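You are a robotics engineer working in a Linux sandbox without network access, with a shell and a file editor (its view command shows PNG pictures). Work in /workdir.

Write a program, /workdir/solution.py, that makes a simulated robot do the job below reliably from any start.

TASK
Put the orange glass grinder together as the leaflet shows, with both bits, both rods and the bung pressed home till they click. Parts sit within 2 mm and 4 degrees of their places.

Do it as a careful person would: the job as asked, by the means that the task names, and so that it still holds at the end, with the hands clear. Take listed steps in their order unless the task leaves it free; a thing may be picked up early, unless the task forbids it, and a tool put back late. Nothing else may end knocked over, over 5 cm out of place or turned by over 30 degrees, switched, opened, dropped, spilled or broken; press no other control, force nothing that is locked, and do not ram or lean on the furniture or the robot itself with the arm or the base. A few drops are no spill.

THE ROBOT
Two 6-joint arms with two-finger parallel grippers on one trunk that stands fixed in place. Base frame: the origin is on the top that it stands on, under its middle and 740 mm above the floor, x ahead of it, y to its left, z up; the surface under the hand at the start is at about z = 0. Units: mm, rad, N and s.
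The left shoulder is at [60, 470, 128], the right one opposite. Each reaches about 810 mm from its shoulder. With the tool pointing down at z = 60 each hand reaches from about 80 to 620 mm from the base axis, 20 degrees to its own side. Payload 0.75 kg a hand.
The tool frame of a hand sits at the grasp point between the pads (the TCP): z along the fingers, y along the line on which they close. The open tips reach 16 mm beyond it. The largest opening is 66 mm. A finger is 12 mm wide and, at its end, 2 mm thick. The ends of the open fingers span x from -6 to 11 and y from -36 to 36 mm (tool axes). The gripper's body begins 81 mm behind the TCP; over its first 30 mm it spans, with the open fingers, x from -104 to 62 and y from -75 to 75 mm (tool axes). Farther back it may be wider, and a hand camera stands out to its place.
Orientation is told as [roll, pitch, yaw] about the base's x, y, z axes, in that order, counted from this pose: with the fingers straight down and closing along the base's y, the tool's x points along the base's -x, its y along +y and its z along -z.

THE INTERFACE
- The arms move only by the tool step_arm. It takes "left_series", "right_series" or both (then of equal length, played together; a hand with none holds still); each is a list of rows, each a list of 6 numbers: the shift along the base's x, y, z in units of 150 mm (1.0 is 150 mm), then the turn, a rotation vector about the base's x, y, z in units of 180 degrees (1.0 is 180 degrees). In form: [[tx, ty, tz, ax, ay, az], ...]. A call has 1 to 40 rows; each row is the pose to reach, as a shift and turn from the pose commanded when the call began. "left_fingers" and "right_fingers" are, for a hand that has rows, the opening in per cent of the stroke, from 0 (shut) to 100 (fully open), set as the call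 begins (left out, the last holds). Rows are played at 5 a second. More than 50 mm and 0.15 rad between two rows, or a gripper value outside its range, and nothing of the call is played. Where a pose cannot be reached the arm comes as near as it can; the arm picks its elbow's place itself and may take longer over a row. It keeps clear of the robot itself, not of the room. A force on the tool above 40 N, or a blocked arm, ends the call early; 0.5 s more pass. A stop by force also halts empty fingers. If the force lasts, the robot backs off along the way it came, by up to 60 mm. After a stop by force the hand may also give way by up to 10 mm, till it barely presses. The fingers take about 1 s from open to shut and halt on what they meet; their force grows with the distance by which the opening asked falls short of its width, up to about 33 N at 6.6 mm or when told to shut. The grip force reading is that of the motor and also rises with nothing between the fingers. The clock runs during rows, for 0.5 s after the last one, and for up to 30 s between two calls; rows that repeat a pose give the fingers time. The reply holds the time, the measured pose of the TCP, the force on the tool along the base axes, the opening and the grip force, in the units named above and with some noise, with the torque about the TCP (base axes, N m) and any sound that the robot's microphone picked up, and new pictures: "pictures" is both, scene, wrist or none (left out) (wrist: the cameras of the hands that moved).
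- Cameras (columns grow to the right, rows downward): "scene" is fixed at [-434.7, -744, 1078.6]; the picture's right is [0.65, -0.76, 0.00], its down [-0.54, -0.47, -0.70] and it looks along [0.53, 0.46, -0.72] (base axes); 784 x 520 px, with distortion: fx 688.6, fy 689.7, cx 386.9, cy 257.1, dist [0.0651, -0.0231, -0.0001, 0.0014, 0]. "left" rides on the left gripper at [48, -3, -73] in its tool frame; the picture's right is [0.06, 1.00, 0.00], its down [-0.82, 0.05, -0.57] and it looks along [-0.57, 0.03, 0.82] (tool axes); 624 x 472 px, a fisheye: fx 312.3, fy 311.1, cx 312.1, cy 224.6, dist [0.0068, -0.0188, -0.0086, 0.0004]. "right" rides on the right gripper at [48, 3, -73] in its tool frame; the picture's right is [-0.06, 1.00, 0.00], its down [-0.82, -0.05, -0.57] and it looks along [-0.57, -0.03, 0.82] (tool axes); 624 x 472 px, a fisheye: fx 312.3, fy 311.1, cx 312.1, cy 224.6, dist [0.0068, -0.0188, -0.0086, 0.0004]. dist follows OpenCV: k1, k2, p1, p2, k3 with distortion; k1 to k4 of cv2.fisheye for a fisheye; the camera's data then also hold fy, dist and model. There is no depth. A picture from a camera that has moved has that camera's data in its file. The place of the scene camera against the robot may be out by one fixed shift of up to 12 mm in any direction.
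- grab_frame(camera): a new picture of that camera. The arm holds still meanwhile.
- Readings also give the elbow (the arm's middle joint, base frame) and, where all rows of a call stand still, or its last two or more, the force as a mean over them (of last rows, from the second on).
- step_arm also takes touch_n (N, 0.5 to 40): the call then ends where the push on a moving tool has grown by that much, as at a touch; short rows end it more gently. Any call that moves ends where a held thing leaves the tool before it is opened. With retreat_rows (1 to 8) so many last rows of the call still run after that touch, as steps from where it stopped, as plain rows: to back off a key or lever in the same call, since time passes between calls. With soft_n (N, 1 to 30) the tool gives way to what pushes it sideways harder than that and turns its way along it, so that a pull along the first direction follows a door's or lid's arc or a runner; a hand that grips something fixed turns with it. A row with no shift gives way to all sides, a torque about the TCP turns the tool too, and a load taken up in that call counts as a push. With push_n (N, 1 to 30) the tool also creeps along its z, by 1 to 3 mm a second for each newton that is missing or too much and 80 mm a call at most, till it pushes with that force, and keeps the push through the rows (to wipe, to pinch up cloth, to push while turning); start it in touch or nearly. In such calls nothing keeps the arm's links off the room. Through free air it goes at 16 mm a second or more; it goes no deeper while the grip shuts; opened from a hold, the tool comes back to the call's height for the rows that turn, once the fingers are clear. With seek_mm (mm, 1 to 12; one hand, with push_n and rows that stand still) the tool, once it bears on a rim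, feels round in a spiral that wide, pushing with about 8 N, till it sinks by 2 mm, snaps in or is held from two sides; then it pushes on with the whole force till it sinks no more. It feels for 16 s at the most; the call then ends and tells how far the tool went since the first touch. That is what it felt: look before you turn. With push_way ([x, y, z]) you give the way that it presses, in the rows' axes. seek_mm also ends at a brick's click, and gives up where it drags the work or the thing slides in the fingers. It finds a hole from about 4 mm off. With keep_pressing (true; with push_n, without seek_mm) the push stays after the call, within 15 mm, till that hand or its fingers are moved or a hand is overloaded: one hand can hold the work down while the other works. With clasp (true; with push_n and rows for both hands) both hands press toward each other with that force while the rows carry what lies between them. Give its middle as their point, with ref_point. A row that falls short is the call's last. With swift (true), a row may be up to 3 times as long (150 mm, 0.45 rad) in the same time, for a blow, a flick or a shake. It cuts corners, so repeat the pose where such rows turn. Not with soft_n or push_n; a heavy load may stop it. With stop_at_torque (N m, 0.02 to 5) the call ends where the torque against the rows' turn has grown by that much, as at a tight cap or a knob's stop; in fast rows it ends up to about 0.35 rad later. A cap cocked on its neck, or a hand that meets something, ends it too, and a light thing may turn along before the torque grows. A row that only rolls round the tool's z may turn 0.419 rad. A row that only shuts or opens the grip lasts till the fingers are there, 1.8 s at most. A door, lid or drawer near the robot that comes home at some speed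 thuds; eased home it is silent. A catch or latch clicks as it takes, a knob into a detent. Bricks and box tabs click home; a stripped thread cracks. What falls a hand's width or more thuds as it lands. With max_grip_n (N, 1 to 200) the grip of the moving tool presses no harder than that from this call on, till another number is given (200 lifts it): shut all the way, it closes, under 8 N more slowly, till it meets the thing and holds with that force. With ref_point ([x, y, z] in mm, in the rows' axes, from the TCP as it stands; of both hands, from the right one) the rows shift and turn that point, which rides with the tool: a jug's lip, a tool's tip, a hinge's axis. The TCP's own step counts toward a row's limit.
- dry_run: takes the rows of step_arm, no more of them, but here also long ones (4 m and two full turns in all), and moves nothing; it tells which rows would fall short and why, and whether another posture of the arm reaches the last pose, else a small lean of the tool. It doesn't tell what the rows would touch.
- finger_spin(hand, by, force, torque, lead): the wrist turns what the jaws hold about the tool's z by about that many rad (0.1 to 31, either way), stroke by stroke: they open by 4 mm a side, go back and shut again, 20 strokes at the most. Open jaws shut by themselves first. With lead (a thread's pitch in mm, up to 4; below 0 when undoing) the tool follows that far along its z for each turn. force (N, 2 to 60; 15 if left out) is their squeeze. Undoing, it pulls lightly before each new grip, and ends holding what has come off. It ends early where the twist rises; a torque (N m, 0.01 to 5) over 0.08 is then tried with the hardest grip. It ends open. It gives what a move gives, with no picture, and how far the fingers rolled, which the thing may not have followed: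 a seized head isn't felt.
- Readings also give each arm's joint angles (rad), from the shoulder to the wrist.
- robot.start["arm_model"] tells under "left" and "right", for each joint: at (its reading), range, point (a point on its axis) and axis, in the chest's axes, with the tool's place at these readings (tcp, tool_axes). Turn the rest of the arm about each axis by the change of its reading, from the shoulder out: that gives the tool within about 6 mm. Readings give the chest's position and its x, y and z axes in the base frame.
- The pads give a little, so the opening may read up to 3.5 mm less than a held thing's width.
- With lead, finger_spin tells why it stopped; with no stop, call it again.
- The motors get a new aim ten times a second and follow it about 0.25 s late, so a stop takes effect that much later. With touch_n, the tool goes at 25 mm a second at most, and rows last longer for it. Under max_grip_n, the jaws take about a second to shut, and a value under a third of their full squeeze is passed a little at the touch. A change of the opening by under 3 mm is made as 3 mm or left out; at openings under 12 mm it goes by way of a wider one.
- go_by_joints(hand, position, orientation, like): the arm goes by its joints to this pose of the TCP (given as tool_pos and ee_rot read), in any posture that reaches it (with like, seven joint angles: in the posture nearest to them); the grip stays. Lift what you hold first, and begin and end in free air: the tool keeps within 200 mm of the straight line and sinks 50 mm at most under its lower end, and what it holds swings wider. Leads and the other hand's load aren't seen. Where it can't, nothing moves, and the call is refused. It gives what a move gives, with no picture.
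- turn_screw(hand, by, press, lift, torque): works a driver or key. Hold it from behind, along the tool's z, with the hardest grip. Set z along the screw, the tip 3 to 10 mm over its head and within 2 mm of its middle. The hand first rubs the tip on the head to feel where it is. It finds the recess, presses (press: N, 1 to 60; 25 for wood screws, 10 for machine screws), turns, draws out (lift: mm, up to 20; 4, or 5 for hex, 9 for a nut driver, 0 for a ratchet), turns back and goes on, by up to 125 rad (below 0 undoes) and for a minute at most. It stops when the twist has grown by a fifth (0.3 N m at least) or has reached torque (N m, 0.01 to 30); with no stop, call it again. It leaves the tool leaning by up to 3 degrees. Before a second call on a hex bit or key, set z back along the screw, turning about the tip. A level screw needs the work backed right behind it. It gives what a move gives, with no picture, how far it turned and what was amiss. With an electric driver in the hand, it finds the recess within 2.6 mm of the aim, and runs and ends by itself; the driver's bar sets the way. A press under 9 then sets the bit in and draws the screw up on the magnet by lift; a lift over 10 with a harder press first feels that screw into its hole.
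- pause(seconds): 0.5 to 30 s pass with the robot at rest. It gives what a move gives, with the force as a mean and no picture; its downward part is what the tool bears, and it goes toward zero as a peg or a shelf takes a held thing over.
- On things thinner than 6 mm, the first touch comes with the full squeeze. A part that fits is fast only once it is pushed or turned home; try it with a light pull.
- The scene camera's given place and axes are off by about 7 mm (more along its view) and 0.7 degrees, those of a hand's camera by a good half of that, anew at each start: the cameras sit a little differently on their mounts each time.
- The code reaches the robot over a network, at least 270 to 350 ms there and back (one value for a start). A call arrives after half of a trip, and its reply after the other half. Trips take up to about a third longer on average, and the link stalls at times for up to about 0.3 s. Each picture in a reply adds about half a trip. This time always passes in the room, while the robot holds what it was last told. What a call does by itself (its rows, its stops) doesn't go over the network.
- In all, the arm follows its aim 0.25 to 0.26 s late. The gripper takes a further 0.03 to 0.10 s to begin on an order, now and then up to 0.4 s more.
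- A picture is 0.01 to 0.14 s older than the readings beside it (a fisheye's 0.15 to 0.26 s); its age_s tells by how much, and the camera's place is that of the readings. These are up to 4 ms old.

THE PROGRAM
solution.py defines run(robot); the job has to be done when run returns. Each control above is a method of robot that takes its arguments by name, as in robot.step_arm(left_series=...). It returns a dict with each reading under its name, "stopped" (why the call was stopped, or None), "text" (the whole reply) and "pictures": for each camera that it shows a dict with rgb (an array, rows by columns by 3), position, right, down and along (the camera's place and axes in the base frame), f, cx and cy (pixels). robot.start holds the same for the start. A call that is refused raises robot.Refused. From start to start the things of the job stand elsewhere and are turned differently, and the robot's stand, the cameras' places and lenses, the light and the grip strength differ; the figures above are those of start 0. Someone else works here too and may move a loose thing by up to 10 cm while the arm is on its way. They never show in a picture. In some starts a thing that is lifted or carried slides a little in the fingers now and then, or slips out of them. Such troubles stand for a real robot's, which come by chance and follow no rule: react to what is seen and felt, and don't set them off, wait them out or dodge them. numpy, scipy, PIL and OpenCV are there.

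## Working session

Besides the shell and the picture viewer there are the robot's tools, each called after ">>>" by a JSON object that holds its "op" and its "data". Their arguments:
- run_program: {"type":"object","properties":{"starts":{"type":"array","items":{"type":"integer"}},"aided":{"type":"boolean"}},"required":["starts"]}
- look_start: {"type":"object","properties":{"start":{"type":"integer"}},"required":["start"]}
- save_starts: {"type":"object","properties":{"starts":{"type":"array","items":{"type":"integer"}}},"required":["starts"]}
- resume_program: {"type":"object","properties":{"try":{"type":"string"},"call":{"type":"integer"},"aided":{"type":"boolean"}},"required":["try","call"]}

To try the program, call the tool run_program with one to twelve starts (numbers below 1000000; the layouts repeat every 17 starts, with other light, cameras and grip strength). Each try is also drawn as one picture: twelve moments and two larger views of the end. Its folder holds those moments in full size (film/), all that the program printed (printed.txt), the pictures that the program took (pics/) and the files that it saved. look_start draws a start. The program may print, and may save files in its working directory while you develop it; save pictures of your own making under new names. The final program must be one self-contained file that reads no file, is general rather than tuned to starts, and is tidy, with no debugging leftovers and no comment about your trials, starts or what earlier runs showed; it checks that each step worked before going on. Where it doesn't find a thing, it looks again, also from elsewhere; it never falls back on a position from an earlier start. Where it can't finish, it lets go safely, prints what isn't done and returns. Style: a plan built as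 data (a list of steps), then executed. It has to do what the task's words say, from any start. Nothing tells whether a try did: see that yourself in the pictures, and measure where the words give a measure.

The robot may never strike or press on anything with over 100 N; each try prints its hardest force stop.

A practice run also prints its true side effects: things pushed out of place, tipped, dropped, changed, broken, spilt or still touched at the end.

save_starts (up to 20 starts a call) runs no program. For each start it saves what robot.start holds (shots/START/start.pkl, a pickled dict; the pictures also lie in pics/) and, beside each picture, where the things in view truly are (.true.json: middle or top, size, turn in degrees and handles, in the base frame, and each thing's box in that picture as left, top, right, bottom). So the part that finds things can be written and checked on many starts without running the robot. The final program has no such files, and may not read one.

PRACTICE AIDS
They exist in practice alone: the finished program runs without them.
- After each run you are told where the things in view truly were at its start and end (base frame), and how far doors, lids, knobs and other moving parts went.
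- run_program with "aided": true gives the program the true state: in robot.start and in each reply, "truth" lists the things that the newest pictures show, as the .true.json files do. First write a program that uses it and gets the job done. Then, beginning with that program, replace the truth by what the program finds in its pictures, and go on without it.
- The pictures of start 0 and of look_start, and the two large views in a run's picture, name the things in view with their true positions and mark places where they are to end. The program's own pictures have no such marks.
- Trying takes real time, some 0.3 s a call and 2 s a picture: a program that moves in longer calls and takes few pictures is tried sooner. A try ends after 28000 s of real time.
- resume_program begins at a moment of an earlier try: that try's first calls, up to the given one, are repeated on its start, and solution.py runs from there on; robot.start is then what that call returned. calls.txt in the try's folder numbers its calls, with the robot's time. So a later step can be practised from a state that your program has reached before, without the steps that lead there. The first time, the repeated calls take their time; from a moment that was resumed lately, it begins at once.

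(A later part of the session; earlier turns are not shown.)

```bash
cd /workdir/dev && cat p30_hand.py p40_arm.py p50_belief.py
```

```text
# ------------------------------------------------------------------ the hand as its camera sees it

# Corners of a finger in tool axes, y counted from the pad: tip (two), back, far edge, knuckle, root.
TIP_NEAR, TIP_FAR, BACK, FAR = (8.04, 0.24, 17.05), (-2.0, -0.2, 15.86), (15.86, 20.33, -25), (-25.55, 6.46, -48)
KNUCKLE = [(17.5, 26, -35), (28, 24, -48), (25.5, 27, -55), (17, 30, -73), (10, 30, -90), (-35, 6, -85), (-29, 7, -56)]


def finger_points(corners, side, opening):
    return (np.array(corners, float) + [0, opening / 2, 0]) * [1, side, 1]


def finger_shape(opening):
    shape = Shape(1.0)
    for side in (1, -1):
        for a, b, start, end, n, inward in ((TIP_NEAR, TIP_FAR, 0.2, 0.8, 5, side * EY), (TIP_NEAR, BACK, 0.08, 0.8, 30, -EX),
                                            (TIP_FAR, FAR, 0.04, 0.85, 40, side * EY)):
            a, b = finger_points([a, b], side, opening)
            shape.edge(a + np.outer(np.linspace(start, end, n), b - a), unit(b - a), 1.0, inward)
    return shape


def camera_mount(pictures, side, opening):
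    """Where the camera truly sits on the tool, from where its pictures show the fingers."""
    axes = [[0.06 * side, -0.8167, -0.574], [0.9982, 0.049 * side, 0.0344 * side], [0, -0.575, 0.8181]]
    drawn = frame((47.6, -3 * side, -73.1), Rotation.from_matrix(axes).as_matrix())
    fits = [Fit(picture, finger_shape(opening), inverse(drawn), spread(3, 3, 5, 0.25, 0.25, 0.25), seed=seed)
            for picture in pictures for seed in range(3)]
    return inverse(max(fits, key=lambda fit: fit.score).pose)


def mask_fingers(picture, mount, opening):
    """Takes the fingers and the gripper's body out of the picture's clear area."""
    covered = np.zeros_like(picture.clear)
    for side in (1, -1):
        corners = finger_points([FAR, TIP_FAR, TIP_NEAR, BACK] + KNUCKLE + [FAR], side, opening)
        path = np.concatenate([np.linspace(a, b, 8) for a, b in zip(corners, corners[1:])])
        cv2.fillPoly(covered, [np.rint(picture.project(apply(inverse(mount), path))).astype(np.int32)], 1)
    covered[425:] = 1
    picture.clear[cv2.dilate(covered, cv2.getStructuringElement(cv2.MORPH_ELLIPSE, (7, 7))) > 0] = 0



# ------------------------------------------------------------------ the arms

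UPPER_ARM, FOREARM, HAND = np.array([59.55, 0, 300.0]), 300.0, 199.75
TOOL_AXES = np.array([[0, 0, 1], [0, 1, 0], [-1, 0, 0.0]])
LOW = np.array([-3.05, -1.81, -1.33, -3.05, 0.0, -3.05])
HIGH = np.array([3.05, 1.22, 1.53, 3.05, 2.19, 3.05])
MM_PER_RAD = np.array([450, 500, 400, 200, 200, 100.0])


def about(axis, angles):
    """Rotation matrices about the x, y or z axis (0, 1, 2) for an array of angles."""
    R = np.zeros(np.shape(angles) + (3, 3))
    i, j = (axis + 1) % 3, (axis + 2) % 3
    R[..., axis, axis] = 1
    R[..., i, i] = R[..., j, j] = np.cos(angles)
    R[..., j, i] = np.sin(angles)
    R[..., i, j] = -np.sin(angles)
    return R


def links(q):
    """Elbow, wrist and tool frame, counted from the shoulder, for one or many sets of joint angles."""
    upper = about(2, q[..., 0]) @ about(1, q[..., 1])
    lower = upper @ about(1, q[..., 2])
    hand = lower @ about(0, q[..., 3]) @ about(1, q[..., 4]) @ about(0, q[..., 5])
    elbow = upper @ UPPER_ARM
    wrist = elbow + FOREARM * lower[..., 0]
    T = np.zeros(q.shape[:-1] + (4, 4))
    T[..., :3, :3], T[..., :3, 3], T[..., 3, 3] = hand @ TOOL_AXES, wrist + HAND * hand[..., 0], 1
    return elbow, wrist, T


def forward(q):
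    return links(q)[2]


def backward(T):
    """Joint angles for tool frames counted from the shoulder; out of reach, the arm is stretched."""
    wrist = T[..., :3, 3] - HAND * T[..., :3, 2]
    far, upper = np.linalg.norm(wrist, axis=-1), np.linalg.norm(UPPER_ARM)
    rise = np.arcsin(wrist[..., 2] / far)
    at_shoulder = np.arccos(np.clip((upper ** 2 + far ** 2 - FOREARM ** 2) / (2 * upper * far), -1, 1))
    at_wrist = np.arccos(np.clip((FOREARM ** 2 + far ** 2 - upper ** 2) / (2 * FOREARM * far), -1, 1))
    waist = np.arctan2(wrist[..., 1], wrist[..., 0])
    shoulder = np.arctan2(UPPER_ARM[2], UPPER_ARM[0]) - rise - at_shoulder
    R = about(1, rise - at_wrist) @ about(2, -waist) @ T[..., :3, :3] @ TOOL_AXES.T
    return np.stack([waist, shoulder, at_wrist - rise - shoulder, np.arctan2(R[..., 1, 0], -R[..., 2, 0]),
                     np.arccos(np.clip(R[..., 0, 0], -1, 1)), np.arctan2(R[..., 0, 1], R[..., 0, 2])], -1)


def jacobian(q):
    """The nudge of the tool for a turn of each joint."""
    T = inverse(forward(q)) @ forward(q + 1e-6 * np.eye(6))
    return np.c_[T[:, :3, 3], T[:, 2, 1], T[:, 0, 2], T[:, 1, 0]].T / 1e-6


class Arm:
    """One arm in its own joint angles. A joint sticks till its aim leads it by its play."""

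    def __init__(self, robot, name):
        self.robot, self.name = robot, name
        self.side = 1 if name == "left" else -1
        self.shoulder = frame(np.add(robot.start["arm_model"][name]["point"][1], robot.start["chest position"]))
        self.play = np.array([3, 18, 9, 4.5, 4, 4]) * 1e-3
        self.read(robot.start)
        self.aim = self.joints.copy()

    def read(self, reply):
        self.reply = reply
        rotation = Rotation.from_euler("xyz", reply[self.name + "_ee_rot"]).as_matrix() @ np.diag([-1, 1, -1])
        self.joints = backward(inverse(self.shoulder) @ frame(reply[self.name + "_tool_pos"], rotation))
        self.opening = reply[self.name + "_grip_width"]
        self.force = np.array(reply[self.name + "_force"])

    def lead(self, path):
        """Aims that take the joints along the path in spite of their play."""
        aims, anchor, lag = [], self.joints, self.aim - self.joints
        for q in path:
            moved = np.abs(q - anchor) * MM_PER_RAD > 0.15
            lag, anchor = np.where(moved, np.sign(q - anchor) * self.play, lag), np.where(moved, q, anchor)
            aims.append(anchor + lag)
        return np.array(aims)

    def send(self, aims, opening=None, **options):
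        """Plays the aims, with rows put in where they lie too far apart; tells why it stopped early."""
        rows = [self.aim]
        for aim in aims:
            d = offset(forward(rows[-1]), forward(aim))
            n = int(max(np.linalg.norm(d[:3]) / 46, np.linalg.norm(d[3:]) / 0.14)) + 1
            rows += list(np.linspace(rows[-1], aim, n + 1)[1:])
        rows = np.array(rows[1:])
        if opening is not None:
            options[self.name + "_fingers"] = float(np.clip(opening / 0.66, 0, 100))
        while len(rows):
            start, T = forward(self.aim), forward(rows[:40])
            turns = Rotation.from_matrix(T[:, :3, :3] @ start[:3, :3].T).as_rotvec()
            n = int(np.argmax(np.r_[np.linalg.norm(turns, axis=1), 4] > 2.9))
            series = np.c_[(T[:, :3, 3] - start[:3, 3]) / 150, turns / np.pi][:n]
            self.read(self.robot.step_arm(**{self.name + "_series": series.tolist()}, **options))
            self.aim, rows = rows[n - 1], rows[n:]
            if self.reply["stopped"]:
                self.aim = self.joints.copy()
                return self.reply["stopped"]
        return None

    def follow(self, path, rest=2, **options):
        """Moves through free air along the path of joint angles."""
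        before = self.joints
        aims = self.lead(path)
        stopped = self.send(np.vstack([aims] + [aims[-1]] * rest), **options)
        if not stopped:
            way = np.sign(aims[-1] - path[-1])
            driven = (np.abs(self.joints - before) * MM_PER_RAD > 0.3) & (np.abs(aims[-1] - path[-1]) > 0.99 * self.play)
            lag = np.where(driven, way * self.play, np.clip(self.aim - self.joints, -self.play, self.play))
            self.aim = self.joints + lag
        return stopped


# ------------------------------------------------------------------ where things are

class Belief:
    """A tree of frames with one joint covariance (a Kalman filter): arms, cameras and things.

    An arm's true tool is its foot, then its joints with their fixed errors, then a small bend
    that changes with posture.
    """

    BEND = spread(0.8, 0.8, 0.8, 0.2, 0.2, 0.2)

    def __init__(self, arms):
        self.pose, self.parent, self.slot, self.P = {}, {}, {}, np.zeros((0, 0))
        self.errors, self.joints = {}, {}
        for arm in arms:
            self.errors[arm.name + " joints"], self.joints[arm.name + " joints"] = np.zeros(6), arm.joints
            self.place(arm.name + " foot", arm.shoulder, None, spread(2, 2, 2, 0.4, 0.4, 0.4))
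            self.place(arm.name + " joints", np.eye(4), arm.name + " foot", np.diag(np.square(np.array([1.2, 0.7, 0.7, 3, 1.8, 2]) * DEG)))
            self.place(arm.name, np.eye(4), arm.name + " joints", self.BEND)

    def place(self, name, pose, parent, covariance):
        """Puts a frame at a pose on its parent and forgets what was known of it."""
        if name not in self.slot:
            self.slot[name] = slice(len(self.P), len(self.P) + 6)
            self.P = np.pad(self.P, (0, 6))
        s = self.slot[name]
        self.pose[name], self.parent[name] = pose, parent
        self.P[s], self.P[:, s] = 0, 0
        self.P[s, s] = covariance

    def things(self):
        return [name for name in KINDS if name in self.pose]

    def loosen(self, name, covariance, axes=None):
        """Allows for an unseen move; the covariance is in the axes of that pose in the frame."""
        A = np.eye(6) if axes is None else carry(inverse(axes))
        self.P[self.slot[name], self.slot[name]] += A @ covariance @ A.T

    def track(self, arm):
        """Takes over the arm's joint readings."""
        key, s = arm.name + " joints", self.slot[arm.name]
        keep = np.exp(-np.linalg.norm(arm.joints - self.joints[key]) / 1.5)
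        self.joints[key] = arm.joints
        self.pose[arm.name] = nudge(np.eye(4), keep * offset(np.eye(4), self.pose[arm.name]))
        self.P[s] *= keep
        self.P[:, s] *= keep
        self.P[s, s] += (1 - keep ** 2) * self.BEND

    def chain(self, name):
        if name is None:
            return np.eye(4), np.zeros((6, len(self.P)))
        T, J = self.chain(self.parent[name])
        step, own = self.pose[name], np.eye(6)
        if name in self.errors:
            q = self.joints[name] + self.errors[name]
            step, own = forward(q), jacobian(q)
        J = carry(step) @ J
        J[:, self.slot[name]] += own
        return T @ step, J

    def relation(self, name, seen_from):
        (A, JA), (B, JB) = self.chain(seen_from), self.chain(name)
        T = inverse(A) @ B
        return T, JB - carry(T) @ JA

    def where(self, name, seen_from=None):
        return self.relation(name, seen_from)[0]

    def doubt(self, name, seen_from=None):
        H = self.relation(name, seen_from)[1]
        return H @ self.P @ H.T

    def hang(self, name, parent):
        """From now on the frame rides on another parent."""
        T, H = self.relation(name, parent)
        F = np.eye(len(self.P))
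        F[self.slot[name]] = H
        self.pose[name], self.parent[name], self.P = T, parent, F @ self.P @ F.T

    def observe(self, name, seen_from, pose, info, pull=np.zeros(6), blur=np.zeros((6, 6))):
        """Takes in a measured pose with its normal equations; blur is an error that they leave out."""
        done = np.zeros(len(self.P))
        for _ in range(2):
            T, H = self.relation(name, seen_from)
            gain = self.P @ H.T @ np.linalg.inv(np.eye(6) + info @ (H @ self.P @ H.T + blur))
            change = gain @ (info @ (offset(T, pose) + H @ done) + pull) - done
            done += change
            for key, s in self.slot.items():
                if key in self.errors:
                    self.errors[key] = self.errors[key] + change[s]
                else:
                    self.pose[key] = nudge(self.pose[key], change[s])
        self.P -= gain @ info @ H @ self.P
        self.P = (self.P + self.P.T) / 2

    def surprise(self, name, seen_from, pose, info, pull, blur):
        """Chi-square of such a measurement against what is believed."""
        T, H = self.relation(name, seen_from)
        noise = np.linalg.inv(info + np.linalg.inv(spread(50, 50, 50, 60, 60, 60)))
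        miss = offset(T, pose) + noise @ pull
        return float(miss @ np.linalg.solve(H @ self.P @ H.T + blur + noise, miss))

    def joints_for(self, hand, tools):
        """The joint readings that put the true tool at these poses."""
        return backward(inverse(self.pose[hand + " foot"]) @ tools @ inverse(self.pose[hand])) - self.errors[hand + " joints"]

    def links_at(self, hand, q):
        """The true elbow, wrist and tool for joint readings."""
        foot = self.pose[hand + " foot"]
        elbow, wrist, T = links(q + self.errors[hand + " joints"])
        return apply(foot, elbow), apply(foot, wrist), foot @ T @ self.pose[hand]
```

```bash
cd /workdir/dev && cat p55_view.py p60_room.py x_rig.py e5.py
```

```text
# ------------------------------------------------------------------ finding things in a picture

STILL = spread(0.1, 0.1, 0.15, 0.05, 0.05, 0.05)


class Sight:
    """How a thing expected at some pose, with that covariance, shows in a picture."""

    def __init__(self, view, shape, T, covariance, others):
        picture, self.fit, self.score, self.support = view.picture, None, 0.0, 0.0
        patch = Patch(picture, shape, T, others)
        self.distance = np.linalg.norm(apply(T, np.mean(shape.bounds, 0)))
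        reach = np.ptp(shape.bounds, axis=0).max() / 2
        vague = np.sqrt(np.trace(covariance[:3, :3]) + reach ** 2 * np.trace(covariance[3:, 3:])) / self.distance > 0.016
        if vague and len(patch.points) > 30:
            patch = Patch(picture, shape, patch.search(covariance), others)
            patch = Patch(picture, shape, patch.search(covariance / 16, 4), others)
        _, self.agreement, self.share = patch.rate()
        if self.share > 0.1 and (self.agreement > 0.25 or not vague):
            self.fit = Fit(picture, shape, patch.pose, covariance, others, view.up, 3.0 if vague else None)
            self.score, self.support = self.fit.score, self.fit.support
            _, self.agreement, self.share = Patch(picture, shape, self.fit.pose, others).rate()
        self.worth = self.score * self.agreement
        self.good = self.support > 6 and self.score > 0.38 and self.agreement > 0.4 and self.worth > 0.24


class View:
    """A picture of a hand's camera, held against the belief."""

    def __init__(self, belief, hand, picture):
        self.belief, self.hand, self.picture, self.camera = belief, hand, picture, hand + " camera"
        self.up = belief.where(self.camera)[2, :3]

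    def bodies(self, but=()):
        """The known things, as the camera should see them."""
        things = [(KINDS[name].shape, self.belief.where(name, self.camera)) for name in self.belief.things() if name not in but]
        return things + [(FIXED, inverse(self.belief.where(self.camera)))]

    def shows(self, name):
        """The share of the thing that should be in view."""
        return Patch(self.picture, KINDS[name].shape, self.belief.where(name, self.camera), self.bodies([name])).rate()[2]

    def sight(self, name, slack=0):
        T, covariance = self.belief.where(name, self.camera), self.belief.doubt(name, self.camera)
        return Sight(self, KINDS[name].shape, T, covariance + self.blur(name) + slack, self.bodies([name]))

    def blur(self, name):
        """What a fit is off by, beyond its own noise."""
        kind = KINDS[name]
        far = np.linalg.norm(apply(self.belief.where(name, self.camera), kind.middle)) / 100
        mm, degrees = 0.05 + 0.08 * far, 0.05 + 5 * far / kind.size.max()
        return spread(mm, mm, mm, degrees, degrees, degrees)

    def learn(self, name, sight, limit=60):
        """Takes a sight into the belief, unless it is poor or at odds with it."""
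        if not sight.good:
            return False
        measured = (name, self.camera, sight.fit.pose, sight.fit.info, sight.fit.pull, self.blur(name))
        sight.surprise = self.belief.surprise(*measured)
        if sight.surprise < limit:
            self.belief.observe(*measured)
        return sight.surprise < limit

    def blobs(self, kind, but):
        """Rays to spots of the thing's colours that nothing known accounts for, with the height of what lies under them."""
        picture, eye = self.picture, self.belief.where(self.camera)
        mask = (np.max([picture.likeness(c) for c in kind.colours], 0) > 0.5) & (picture.clear > 0)
        v, u = (2 * i for i in np.nonzero(mask[::2, ::2]))
        rays = picture.rays(np.c_[u, v])
        down = rays @ eye[:3, :3].T
        ground = eye[:3, 3] - down * (eye[2, 3] / np.minimum(down[:, 2:], -1e-3))
        depth, _, colour = cast_all(self.bodies(but), rays, -3.0)
        alike = [NAMES.index(c) for c in kind.colours]
        keep = (np.abs(ground[:, :2] - (300, 0)) < (480, 700)).all(1) & ~np.isin(colour, alike)
        if "leaflet" in self.belief.things() and "leaflet" not in but:
            keep &= np.isinf(cast_all([(KINDS["leaflet"].shape, self.belief.where("leaflet", self.camera))], rays, -6.0)[0])
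        mask = np.zeros((mask.shape[0] // 2 + 1, mask.shape[1] // 2 + 1), np.uint8)
        mask[v[keep] // 2, u[keep] // 2] = 1
        count, labels = cv2.connectedComponents(cv2.dilate(mask, np.ones((3, 3), np.uint8)))
        label, table, found = labels[v // 2, u // 2] * keep, picture.likeness("table")[::2, ::2] > 0.4, []
        for i in np.flatnonzero(np.bincount(label, minlength=count)[1:] > 2) + 1:
            ray, under = unit(rays[label == i].mean(0)), np.median(depth[label == i])
            slope = -(eye[2, :3] @ ray)
            height = max(0, eye[2, 3] - slope * under)
            area = np.sum(label == i) * (2 * (eye[2, 3] - height) / slope / picture.focal[0]) ** 2
            blob = (labels == i).astype(np.uint8)[:table.shape[0], :table.shape[1]]
            ring = (cv2.dilate(blob, np.ones((5, 5), np.uint8)) > blob) & (picture.clear[::2, ::2] > 0)
            ratio = area / np.prod(np.sort(kind.size)[1:])
            if slope > 0.35 and 0.03 < ratio < 4 and (height > 0 or table[ring].sum() > 0.3 * ring.sum()):
                found.append((abs(np.log(ratio / 0.7)), ray, height))
        return [blob[1:] for blob in sorted(found, key=lambda blob: blob[0])[:4]]

    def guesses(self, kind, ray, height, tipped):
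        """Poses in which the thing would lie with its middle on that ray."""
        eye = self.belief.where(self.camera)
        for rest in kind.rests if tipped else kind.rests[:1]:
            same = kind.repeats if abs(rest[2, 2]) > 0.99 else 1
            for yaw in np.arange(0, 360 / same, 22.5) if same else [0]:
                T = frame((0, 0, height), turn(EZ * yaw * DEG)) @ rest
                middle, way = apply(T, kind.middle), eye[:3, :3] @ ray
                yield frame(eye[:3, 3] + way * (middle[2] - eye[2, 3]) / way[2] - middle) @ T

    def attempt(self, shape, guess, covariance, but):
        self.belief.place("guess", guess, None, covariance)
        T, doubt = self.belief.where("guess", self.camera), self.belief.doubt("guess", self.camera)
        sight = Sight(self, shape, T, doubt + STILL, self.bodies(but))
        sight.guess, sight.covariance = guess, covariance
        return sight

    def examine(self, name, ray, height, tipped, but):
        """The best sight of the thing on that ray."""
        kind, back, others = KINDS[name], inverse(self.belief.where(self.camera)), self.bodies(but)
        shape = LOADED_STAND if name == "stand" and "shield" not in self.belief.things() else kind.shape
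        guesses = list(self.guesses(kind, ray, height, tipped))
        guesses.sort(key=lambda T: -Patch(self.picture, shape, back @ T, others).rate()[0])
        mm, sights = 3 + 0.13 * kind.size.max(), []
        for T in guesses[:2 if kind.size.max() > 100 else 4]:
            sights.append(self.attempt(shape, T, lying(T, mm, 14, height > 0), but))
        best = max(sights, key=lambda sight: sight.worth)
        if best.fit and kind.repeats == 1:
            found = level(inverse(back) @ best.fit.pose, best.guess)
            for quarter in range(1, 4) if kind.size[0] / kind.size[1] < 1.2 else [2]:
                T = found @ frame(rotation=turn(EZ * quarter * np.pi / 2))
                sights.append(self.attempt(shape, T, lying(T, 0.3 * mm, 3, height > 0), but))
        return max(sights, key=lambda sight: sight.worth)

    def find_leaflet(self):
        """The leaflet stands where orange pictures show on white."""
        picture, eye = self.picture, self.belief.where(self.camera)
        paper = cv2.blur(picture.likeness("white") * picture.clear, (41, 41)) > 0.4
        v, u = np.nonzero((picture.likeness("orange") > 0.4) & paper & (picture.clear > 0))
        if len(u) < 60:
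            return None
        way = eye[:3, :3] @ unit(picture.rays(np.c_[u, v]).mean(0))
        sights = []
        for aside, height in itertools.product((-110, 0, 110), (60, 170)):
            T = frame(rotation=turn(-EZ * np.pi / 2)) @ KINDS["leaflet"].rests[0]
            spot = apply(T, (aside, 0, height))
            T = frame(eye[:3, 3] + way * (spot[2] - eye[2, 3]) / min(way[2], -0.1) - spot) @ T
            sights.append(self.attempt(KINDS["leaflet"].shape, T, lying(T, 40, 10), ["leaflet"]))
        return max(sights, key=lambda sight: sight.worth * min(sight.share, 0.5))

    def find(self, name, tipped=True):
        """Looks all over the picture for the thing, and tells whether it was found."""
        kind, but = KINDS[name], [name] + [n for n in ON_STAND if self.belief.parent.get(n) == name]
        sights = [self.find_leaflet()] if name == "leaflet" else []
        for ray, height in [] if sights else self.blobs(kind, but):
            sight = self.examine(name, ray, height, tipped, but)
            rivals = [n for n in KINDS if n != name and KINDS[n].colours is kind.colours is YELLOWS]
            if sight.good and all(self.examine(n, ray, height, tipped, but).worth < sight.worth for n in rivals):
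                sights.append(sight)
        sights = [s for s in sights if s and s.good and s.worth > 0.3 and s.share > (0.25 if name == "leaflet" else 0.6)]
        if not sights:
            return False
        self.last = best = max(sights, key=lambda sight: sight.worth)
        T = level(self.belief.where(self.camera) @ best.fit.pose, best.guess)
        self.belief.place(name, T, None, best.covariance + lying(T, 60, 30) - lying(T, 0, 0))
        return self.learn(name, best, np.inf)


def lying(T, mm, degrees, askew=False):
    """Covariance of a thing at T that may be shifted and turned on a level top."""
    A = carry(frame(rotation=T[:3, :3]))
    return A @ (spread(mm, mm, 3, 6, 6, degrees) if askew else spread(mm, mm, 0.2, 0.15, 0.15, degrees)) @ A.T


def level(T, like):
    """The pose nearest to T that rests as `like` does."""
    R = T[:3, :3] @ like[:3, :3].T
    return frame((*T[:2, 3], like[2, 3]), turn(EZ * np.arctan2(R[1, 0] - R[0, 1], R[0, 0] + R[1, 1])) @ like[:3, :3])


# ------------------------------------------------------------------ keeping clear of things

def hand_spheres(opening):
    """The gripper as spheres (x, y, z, radius) in tool axes, the roomier the farther from the tips."""
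    spheres = []
    for z in (15, 11, 6, 0, -7, -15, -25, -37, -50, -66):
        thick = min(2 + 0.4 * (15 - z), 26)
        far, near = max(-2 - 0.37 * (16 - z), -30), min(8 + 0.19 * (16 - z) + 0.35 * max(0, -25 - z), 28)
        for x in np.linspace(far + thick / 2, near - thick / 2, 3):
            spheres += [(x, side * (opening + thick) / 2, z, thick / 2 + 0.03 * (15 - z)) for side in (1, -1)]
    for x, y, z in itertools.product(np.linspace(-88, 46, 7), np.linspace(-59, 59, 6), (-97, -130)):
        spheres.append((x, y, z, 23))
    return np.array(spheres + [(54, 0, -84, 26), (0, 0, -165, 55)])


def body_spheres(shape):
    """A held thing as spheres that fill the box round it."""
    low, high = shape.bounds
    radius = min(high - low) / 2
    axes = [np.linspace(a + radius, b - radius, int(np.ceil((b - a - 2 * radius) / 14)) + 1) for a, b in zip(low, high)]
    return np.array([(*p, radius) for p in itertools.product(*axes)])


class Room:
    """The table, the robot's fixed parts and some things on the table, as (shape, pose) pairs."""

    def __init__(self, belief, things):
        self.belief = belief
        self.things = [(shape, inverse(T), *shape.bounds) for shape, T in things + [(FIXED, np.eye(4))]]

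    def gaps(self, points, radii):
        """The free room round spheres, up to 40 mm."""
        flat, radii = points.reshape(-1, 3), np.broadcast_to(radii, points.shape[:-1]).ravel()
        gaps = np.minimum(flat[:, 2] - radii, 40)
        for shape, back, low, high in self.things:
            local = apply(back, flat)
            near = np.flatnonzero(np.maximum(low - local, local - high).max(1) < gaps + radii)
            gaps[near] = np.minimum(gaps[near], shape.distance(local[near]) - radii[near])
        return gaps.reshape(points.shape[:-1])

    def clearance(self, hand, q, spheres):
        """The least free room round the arm and these spheres on its tool, for each row of joint angles."""
        elbow, wrist, T = self.belief.links_at(hand, q)
        forearm = wrist[:, None] + np.linspace(0, 1, 5)[:, None] * (elbow - wrist)[:, None]
        points = spheres[:, :3] @ T[:, :3, :3].transpose(0, 2, 1) + T[:, None, :3, 3]
        return self.gaps(np.concatenate([points, forearm], 1), np.r_[spheres[:, 3], [55] * 5]).min(1)

    def route(self, hand, start, goal, spheres):
        """A path of joint angles that keeps clear of things, lifting the arm on the way as far as needed."""
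        ends = self.clearance(hand, np.array([start, goal]), spheres)
        up = np.array([0, -1, 0, 0, 1, 0.0])
        lifts = sorted(itertools.product((0, 0.08, 0.16, 0.3, 0.5), repeat=2), key=sum)
        detours = [[start + a * up, goal + b * up] for a, b in lifts]
        for height, reach in itertools.product((300, 380), (300, 200, 400)):
            over = backward(frame((reach, 0, height - 128), np.diag([-1, 1, -1])))
            over = [np.r_[q[0], over[1:5], q[5]] for q in (start, goal)]
            detours += [[start + a * up, *over, goal + a * up] for a in (0, 0.1)]
        best = (-np.inf, None)
        for detour in detours:
            corners = [start, *np.clip(detour, LOW + 0.03, HIGH - 0.03), goal]
            path = np.vstack([[start]] + [np.linspace(a, b, int(np.linalg.norm((b - a) * MM_PER_RAD) / 14) + 2)[1:]
                                          for a, b in zip(corners, corners[1:]) if np.any(a != b)])
            gone = np.r_[0, np.cumsum(np.linalg.norm(np.diff(path, axis=0) * MM_PER_RAD, axis=1))]
            wanted = np.minimum(28, np.minimum(ends[0] - 1 + 0.2 * gone, ends[1] - 1 + 0.2 * (gone[-1] - gone)))
            spare = np.min(self.clearance(hand, path, spheres) - wanted)
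            if spare > best[0]:
                best = (spare, path)
            if spare >= 0:
                break
        return best[1] if best[0] > -12 else None


def strain(q):
    """How ill postures suit the arm; infinite where it cannot take them."""
    margin = np.minimum(q - LOW, HIGH - q)
    cost = 8 * np.maximum(0, 0.45 - margin[..., 2]) ** 2 + 6 * np.maximum(0, 0.7 - margin[..., 4]) ** 2
    cost += 0.1 * q[..., 3] ** 2 + 0.5 * np.maximum(0, 0.5 - margin[..., 5])
    return np.where((margin > [0.1, 0.1, 0.1, 0.6, 0.0, 0.1]).all(-1) & (q[..., 4] > 0.25) & (margin[..., 4] > 0.05), cost, np.inf)


def paced(path, pace=42):
    """Rows along a path, so many mm apart, eased in and out."""
    steps = np.abs(np.diff(path, axis=0))
    steps = np.maximum(np.linalg.norm(steps * MM_PER_RAD, axis=1), steps[:, 3:].max(1) * 330)
    gone = np.r_[0, np.cumsum(steps + 1e-9)]
    speeds = np.ones(int(gone[-1] / pace) + 3)
    speeds[0], speeds[-2:] = 0.5, (0.6, 0.25)
    marks = np.cumsum(speeds) / speeds.sum() * gone[-1]
    return np.stack([np.interp(marks, gone, column) for column in path.T], 1)

import pickle,time
SHAPES=dict(base=base_shape(),pan=pan_shape(),grid=grid_shape(),sponge=sponge_shape(),bung=bung_shape(),large=large_bit_shape(),small=small_bit_shape(),rod=rod_shape(),shield=shield_shape(),stand=stand_shape(),leaflet=leaflet_shape())
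def nominal(s): return frame([47.6,3*s,-73.1],Rotation.from_matrix(np.array([[-.06*s,-.8167,-.574],[.9982,-.049*s,-.0344*s],[0,-.575,.8181]])).as_matrix())
def true_poses(truth):
    out={}
    for t in truth:
        n=[k for k in SHAPES if k in t['name'].replace('shield rod','rod').split()][0]
        T=frame(t['centre'][:2]+[t['foot_top_z'][0]],turn(EZ*t['yaw']*DEG))
        if n=='leaflet': T=T@frame((0,-96.5,0),turn(-EX*27*DEG))
        if n=='rod': n='rod2' if 'rod1' in out else 'rod1'
        out[n]=T
    return out
class Rig:
    def __init__(s,robot):
        s.robot=robot; s.arms={h:Arm(robot,h) for h in('left','right')}; s.b=Belief(s.arms.values()); s.log=[]; s.moves=[]
        for h,a in s.arms.items():
            f=Fit(Picture(robot.start['pictures'][h]),finger_shape(a.opening),inverse(nominal(-a.side)),spread(3,3,5,.25,.25,.25))
            s.b.place(h+' camera',inverse(f.pose),h,spread(.3,.3,.3,.2,.2,.2))
        s.th=true_poses(robot.start['truth'])
    def room(s): return Room(s.b,[(SHAPES[n.rstrip('12')],T) for n,T in s.th.items()])
    def follow(s,h,path,**k):
        a=s.arms[h]; q0=a.joints; aim0=a.aim; aims=a.lead(path)
        st=a.follow(path,**k); s.b.track(a)
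        s.moves.append((h,q0,aim0,path,aims,a.joints,a.aim,a.force,st))
        if st: print('STOP',st)
    def go(s,h,q,**k):
        a=s.arms[h]; p=s.room().route(h,a.joints,q,hand_spheres(66))
        if p is None: print('no route'); return False
        s.follow(h,paced(p),**k); return True
    def shot(s,h,tag):
        r=s.robot.grab_frame(camera=h); a=s.arms[h]
        if 'truth' in r:
            for n,T in true_poses(r['truth']).items(): s.th.setdefault(n,T)
        d=r['pictures'][h]
        s.log.append(dict(tag=tag,h=h,q=a.joints,opening=a.opening,M=s.b.pose[h+' camera'],pic={**d,'rgb':cv2.imencode('.png',d['rgb'])[1]},truth=r.get('truth')))
        return d
    def save(s): pickle.dump(dict(log=s.log,th=s.th,moves=s.moves),open('log.pkl','wb'))
DOWN=np.diag([-1.,1,-1])
def over(waist,reach,height,pitch=0):
    return backward(frame(rotation=turn(EZ*waist*DEG))@frame((reach,0,height-128),turn(EY*pitch*DEG)@DOWN))
def view(rig,h,point,dist,az,slant,above=18):
    best=None; room=rig.room(); M=rig.b.pose[h+' camera']; c=[]
    for da in range(-180,180,15):
        for dd in(0,25,50,90):
            R=turn(EZ*(az+da)*DEG)@turn(-EY*(slant+above-35)*DEG)@DOWN
            ray=R@M[:3,:3]@np.array([0,-np.sin(above*DEG),np.cos(above*DEG)])
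            T=frame(np.array(point)-ray*(dist+dd)-R@M[:3,3],R)
            q=rig.b.joints_for(h,T); c.append((strain(q)+abs(da)/60+dd/40,q))
    c.sort(key=lambda x:x[0])
    for cost,q in c:
        if np.isfinite(cost) and room.clearance(h,q[None],hand_spheres(66))[0]>26: return q
def run(robot):
    r=Rig(robot); rng=np.random.default_rng(int(robot.start['left_force'][0]*10+robot.start['left_tool_pos'][0]*10))
    for h,a in r.arms.items(): r.go(h,over(0,230,320))
    for h,a in r.arms.items():
        for w,reach in((-15,200),(95,200),(40,200),(55,400),(10,400)):
            r.go(h,over(-a.side*w,reach,320)); r.shot(h,'survey')
        r.go(h,over(0,230,320))
    for h,a in r.arms.items():
        for n,loc,dist in (('pan',(0,0,10),170),('sponge',(0,0,25),140),('bung',(0,0,10),130),('large',(0,0,10),130),('small',(0,0,10),130),('rod1',(0,0,40),150),('shield',(0,0,50),190),('stand',(40,0,30),260),('base',(0,0,72),200)):
            if n not in r.th: continue
            p=apply(r.th[n],loc)
            if p[1]*a.side<0: continue
            d=p-a.shoulder[:3,3]; az=np.degrees(np.arctan2(d[1],d[0]))
            for k in range(1 if n in('base','stand') else 2):
                q=view(r,h,p,dist,az+(rng.uniform(-90,90) if k else rng.uniform(-20,20)),rng.uniform(10,35) if k else rng.uniform(40,62))
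                if q is not None and r.go(h,q): r.shot(h,n)
        r.go(h,over(0,230,320))
    r.save()
```

```bash
cd /workdir/dev && cat core.py replay1.py replay2.py fake.py mk.sh; head -40 ../tmp/truth.txt; ls ../runs ../start0/pics
```

```text
import glob,json,pickle,os
_d=os.path.dirname(os.path.abspath(__file__))
for _f in sorted(glob.glob(_d+'/p[0-9][0-9]_*.py')): exec(compile(open(_f).read(),_f,'exec'))
from scipy.optimize import least_squares
np.set_printoptions(precision=2,suppress=True,linewidth=200)
R0=np.diag([-1.,1,-1])
def loadpic(f):
    j=json.load(open(f[:-4]+'.json')); j['rgb']=cv2.imread(f)[:,:,::-1].copy(); return j
def toolT(r,h): return frame(r[h+'_tool_pos'],Rotation.from_euler('xyz',r[h+'_ee_rot']).as_matrix()@R0)
def grid_(ims,n):
    ims=list(ims)
    while len(ims)%n: ims.append(ims[0]*0)
    return np.vstack([np.hstack(ims[i:i+n]) for i in range(0,len(ims),n)])
def draw(pic,fits,sc=2,alpha=1.4):
    im=cv2.resize(cv2.convertScaleAbs(pic.rgb[:,:,::-1],alpha=alpha),None,fx=sc,fy=sc,interpolation=cv2.INTER_CUBIC)
    for f in fits:
        if not hasattr(f,'merit'): continue
        px=pic.project(apply(f.pose,f.outline.points))
        for p,m in zip(px,f.merit):
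            q=(p+.5)*sc-.5
            cv2.circle(im,(int(q[0]*8),int(q[1]*8)),8,(0,255,0) if m>.3 else (255,0,255),-1,cv2.LINE_AA,3)
    return im
def gn(res,v,iters=3,h=1e-4,c=2.0):
    v=np.array(v,float)
    for _ in range(iters):
        r=res(v); J=np.array([(res(v+h*e)-r)/h for e in np.eye(len(v))]).T
        for k in range(3):
            rr=r if k==0 else r+J@d
            w=1/(1+(rr/c)**2) if c else np.ones(len(r))
            H=(J.T*w)@J; d=-np.linalg.solve(H,J.T@(w*r))
        v=v+d
    return v,res(v),np.linalg.inv(H)

def loadlog(d):
    L=pickle.load(open(f'/workdir/runs/{d}/log.pkl','rb'))
    for e in L['log']:
        if 'pic' in e: e['pic']['rgb']=cv2.imdecode(e['pic']['rgb'],1)
    return L
def crop(im,px,half,size=240):
    M=np.array([[size/2/half,0,size/2-px[0]*size/2/half],[0,size/2/half,size/2-px[1]*size/2/half]])
    return cv2.warpAffine(im,M,(size,size),flags=cv2.INTER_CUBIC)
from core import *
import sys,time
exec(open('x_rig.py').read())
ALI={'large bit':'large','small bit':'small','first rod':'rod2','second rod':'rod1'}
for st in map(int,sys.argv[1:]):
    L=loadlog(f'007_start{st}'); S=pickle.load(open(f'../shots/{st}/start.pkl','rb'))
    class R: start=S
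    arms={h:Arm(R,h) for h in('left','right')}; b=Belief(arms.values()); gain={}
    for h,a in arms.items():
        b.place(h+' camera',camera_mount([Picture(S['pictures'][h])],a.side,66.1),h,spread(.3,.3,.3,.2,.2,.2))
        c=np.concatenate([e['pic']['rgb'].reshape(-1,3)[::7] for e in L['log'] if e['h']==h and e['tag']=='survey']).astype(float); gain[h]=np.array(COLOURS['table'][:3])/np.median(c[(c[:,1]>1.2*c[:,0]+3)&(c[:,2]>1.15*c[:,0])],0)
    t0=time.time(); print('start',st)
    for i in (2,1,3,7,6,8,4,9,0,5):
        e=L['log'][i]; h=e['h']; arms[h].joints=e['q']; b.track(arms[h]); p=Picture(e['pic'],gain[h]); mask_fingers(p,b.pose[h+' camera'],e['opening'])
        v=View(b,h,p); o=[]; t1=time.time()
        for n in b.things():
            if n in('base','stand','pan','grid') and v.shows(n)>.4 and np.linalg.norm(b.where(n,v.camera)[:3,3])<600:
                s=v.sight(n); ok=v.learn(n,s)
                if not ok: o.append(f'[{n} {s.score:.2f} {s.agreement:.2f} {s.share:.2f} {getattr(s,"surprise",-1):.0f}]')
        for n in KINDS:
            if n not in b.things() and n not in ON_STAND:
                if v.find(n):
                    s=v.last; o.append(f'{n} {s.score:.2f} {s.agreement:.2f} {s.share:.2f};')
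                    if n=='stand':
                        for m,sh in ON_STAND.items(): b.place(m,frame(sh),'stand',spread(.4,.4,.3,.5,.5,.3))
        if o: print('  ',i,f'{time.time()-t1:.1f}s',*o)
    o=[]
    for n in KINDS:
        if n in ON_STAND: continue
        if n not in b.things(): o.append(n+' MISSING'); continue
        if ALI.get(n,n) not in L['th']: continue
        d=offset(L['th'][ALI.get(n,n)],b.where(n)); ang=np.degrees(np.linalg.norm(d[3:]) if KINDS[n].repeats else angle_between(b.where(n)[:3,2],EZ))
        o.append(f'{n} {np.linalg.norm(d[:3]):.0f}/{ang:.0f}')
    print('  ',f'{time.time()-t0:.0f}s',*o,sep=' | ')
from core import *
import sys,time
exec(open('x_rig.py').read())
ALI={'large bit':'large','small bit':'small','first rod':'rod2','second rod':'rod1'}
ims=[]
for st in map(int,sys.argv[1:]):
    L=loadlog(f'007_start{st}'); S=pickle.load(open(f'../shots/{st}/start.pkl','rb'))
    class R: start=S
    arms={h:Arm(R,h) for h in('left','right')}; b=Belief(arms.values()); gain={}
    for h,a in arms.items():
        b.place(h+' camera',camera_mount([Picture(S['pictures'][h])],a.side,66.1),h,spread(.3,.3,.3,.2,.2,.2))
        c=np.concatenate([e['pic']['rgb'].reshape(-1,3)[::7] for e in L['log'] if e['h']==h and e['tag']=='survey']).astype(float); gain[h]=np.array(COLOURS['table'][:3])/np.median(c[(c[:,1]>1.2*c[:,0]+3)&(c[:,2]>1.15*c[:,0])],0)
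    print('start',st)
    for i in [2,1,3,7,6,8]+[i for i,e in enumerate(L['log']) if e['tag'] in('large','small','bung','sponge')]:
        e=L['log'][i]; h=e['h']; arms[h].joints=e['q']; b.track(arms[h]); p=Picture(e['pic'],gain[h]); mask_fingers(p,b.pose[h+' camera'],e['opening'])
        v=View(b,h,p); o=[]; t1=time.time()
        for n in ('base','stand','leaflet','pan','grid'):
            if n not in b.things(): v.find(n)
            elif v.shows(n)>.4 and n!='leaflet': v.learn(n,v.sight(n))
        if e['tag'] in('survey',) and i not in(6,7): continue
        for grp in (['sponge','large bit','small bit'],['bung']):
          for ray,ht in v.blobs(KINDS[grp[0]] if len(grp)==1 else KINDS['large bit'],[]):
            eye=b.where(v.camera); w=eye[:3,:3]@ray; P=eye[:3,3]+w*(15-eye[2,3])/w[2]
            near=min((np.linalg.norm(T[:2,3]-P[:2]),n) for n,T in L['th'].items())
            if e['tag']!='survey' and near[1]!=e['tag']: continue
            ss=[v.examine(n,ray,ht,True,[]) for n in grp]
            print('  ',i,near[1],int(near[0]),'d',int(ss[0].distance),'h',int(ht),*[f'{n[:3]} {s.score:.2f} {s.agreement:.2f} s{s.support:.0f} t{np.degrees(angle_between(s.guess[:3,2],EZ)):.0f} |' for n,s in zip(grp,ss)])
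from core import *
import time
class Fake:
    class Refused(Exception): pass
    def __init__(s,st):
        s.start=pickle.load(open(f'/workdir/shots/{st}/start.pkl','rb')); s.r=dict(s.start); tr={}
        for c in('scene','left','right'):
            for t in json.load(open(f'/workdir/shots/{st}/pics/000_{c}.true.json'))['things']: tr[t['name'],tuple(t['centre'])]=t
        s.start['truth']=list(tr.values()); s.n=0; s.rows=0
    def step_arm(s,**k):
        for h in('left','right'):
            if h+'_series' in k:
                rows=np.array(k[h+'_series']); assert len(rows)<=40; s.n+=1; s.rows+=len(rows)
                R=Rotation.from_rotvec(np.vstack([[0,0,0],rows[:,3:]*np.pi])); assert (R[1:]*R[:-1].inv()).magnitude().max()<.15
                assert np.linalg.norm(np.diff(np.vstack([[0,0,0],rows[:,:3]*150]),axis=0),axis=1).max()<50
                s.r[h+'_tool_pos']=list(np.array(s.r[h+'_tool_pos'])+rows[-1,:3]*150)
                s.r[h+'_ee_rot']=list((R[-1]*Rotation.from_euler('xyz',s.r[h+'_ee_rot'])).as_euler('xyz'))
        return dict(s.r)
    def grab_frame(s,camera): return dict(pictures=s.start['pictures'])
if __name__=='__main__':
    import sys
    os.chdir('/workdir/tmp'); exec(open('/workdir/solution.py').read())
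    for st in map(int,sys.argv[1:]):
        f=Fake(st); t=time.time(); run(f); print(st,f.n,f.rows,time.time()-t)
#!/bin/bash
cd /workdir/dev; cat p[0-9][0-9]_*.py "$@" > /workdir/solution.py
0
    draining stand (429.0, 171.0, 16.0) [340.0, 60.0, 32.0] -90.0 0
    filler bung (366.0, -235.0, 10.0) [22.0, 22.0, 19.0] -137.0 0
    grinder leaflet (548.0, -292.0, 133.0) [420.0, 193.0, 265.0] -95.0 0
    grinder motor base (259.0, -94.0, 63.0) [170.0, 190.0, 126.0] -96.0 0
    grinder water pan (176.0, 179.0, 13.0) [136.0, 136.0, 26.0] 2.0 0
    grinder work grid (166.0, -284.0, 12.0) [129.0, 129.0, 23.0] 79.0 0
    large grinding bit (225.0, -410.0, 11.0) [19.0, 19.0, 22.0] 141.0 0
    shield rod (430.0, 81.0, 42.0) [16.0, 16.0, 75.0] -90.0 0
    shield rod (430.0, 131.0, 42.0) [16.0, 16.0, 75.0] -90.0 0
    small grinding bit (273.0, -271.0, 15.0) [14.0, 14.0, 29.0] -64.0 0
    splash shield (429.0, 251.0, 69.0) [138.0, 18.0, 102.0] -90.0 0
    wick sponge (285.0, -490.0, 23.0) [26.0, 13.0, 46.0] 141.0 0
1
    draining stand (378.0, 267.0, 16.0) [340.0, 60.0, 32.0] -71.0 0
    filler bung (397.0, -46.0, 10.0) [22.0, 22.0, 19.0] 143.0 0
    grinder leaflet (569.0, -228.0, 133.0) [420.0, 193.0, 265.0] -78.0 0
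    grinder motor base (244.0, -48.0, 63.0) [170.0, 190.0, 126.0] -155.0 0
    grinder water pan (117.0, 228.0, 13.0) [136.0, 136.0, 26.0] -27.0 0
    grinder work grid (111.0, -276.0, 12.0) [129.0, 129.0, 23.0] 76.0 0
    large grinding bit (274.0, -390.0, 11.0) [19.0, 19.0, 22.0] -95.0 0
    shield rod (391.0, 229.0, 42.0) [16.0, 16.0, 75.0] -71.0 0
    shield rod (407.0, 182.0, 42.0) [16.0, 16.0, 75.0] -71.0 0
    small grinding bit (387.0, -225.0, 15.0) [14.0, 14.0, 29.0] -29.0 0
    splash shield (352.0, 343.0, 69.0) [138.0, 18.0, 102.0] -71.0 0
    wick sponge (277.0, -201.0, 23.0) [26.0, 13.0, 46.0] 143.0 0
2
    draining stand (352.0, 240.0, 16.0) [340.0, 60.0, 32.0] -84.0 0
    filler bung (99.0, 83.0, 10.0) [22.0, 22.0, 19.0] 7.0 0
    grinder leaflet (550.0, -119.0, 133.0) [420.0, 193.0, 265.0] -93.0 0
    grinder motor base (194.0, -37.0, 63.0) [170.0, 190.0, 126.0] -91.0 0
    grinder water pan (144.0, 277.0, 13.0) [136.0, 136.0, 26.0] -91.0 0
    grinder work grid (139.0, -283.0, 12.0) [129.0, 129.0, 23.0] -20.0 0
    large grinding bit (381.0, -130.0, 11.0) [19.0, 19.0, 22.0] -25.0 0
    shield rod (356.0, 200.0, 42.0) [16.0, 16.0, 75.0] -84.0 0
    shield rod (361.0, 150.0, 42.0) [16.0, 16.0, 75.0] -84.0 0
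    small grinding bit (313.0, -421.0, 15.0) [14.0, 14.0, 29.0] 36.0 0
    splash shield (343.0, 319.0, 69.0) [138.0, 18.0, 102.0] -84.0 0
    wick sponge (283.0, -161.0, 23.0) [26.0, 13.0, 46.0] -172.0 0
3
../runs:
002_start1
003_start1
004_start1
005_start1
006_start13
006_start2
007_start0
007_start1
007_start10
007_start15
007_start2
007_start3
007_start4
007_start5
007_start6
007_start7
007_start8
007_start9

../start0/pics:
000_left.json
000_left.png
000_right.json
000_right.png
000_scene.json
000_scene.png
```

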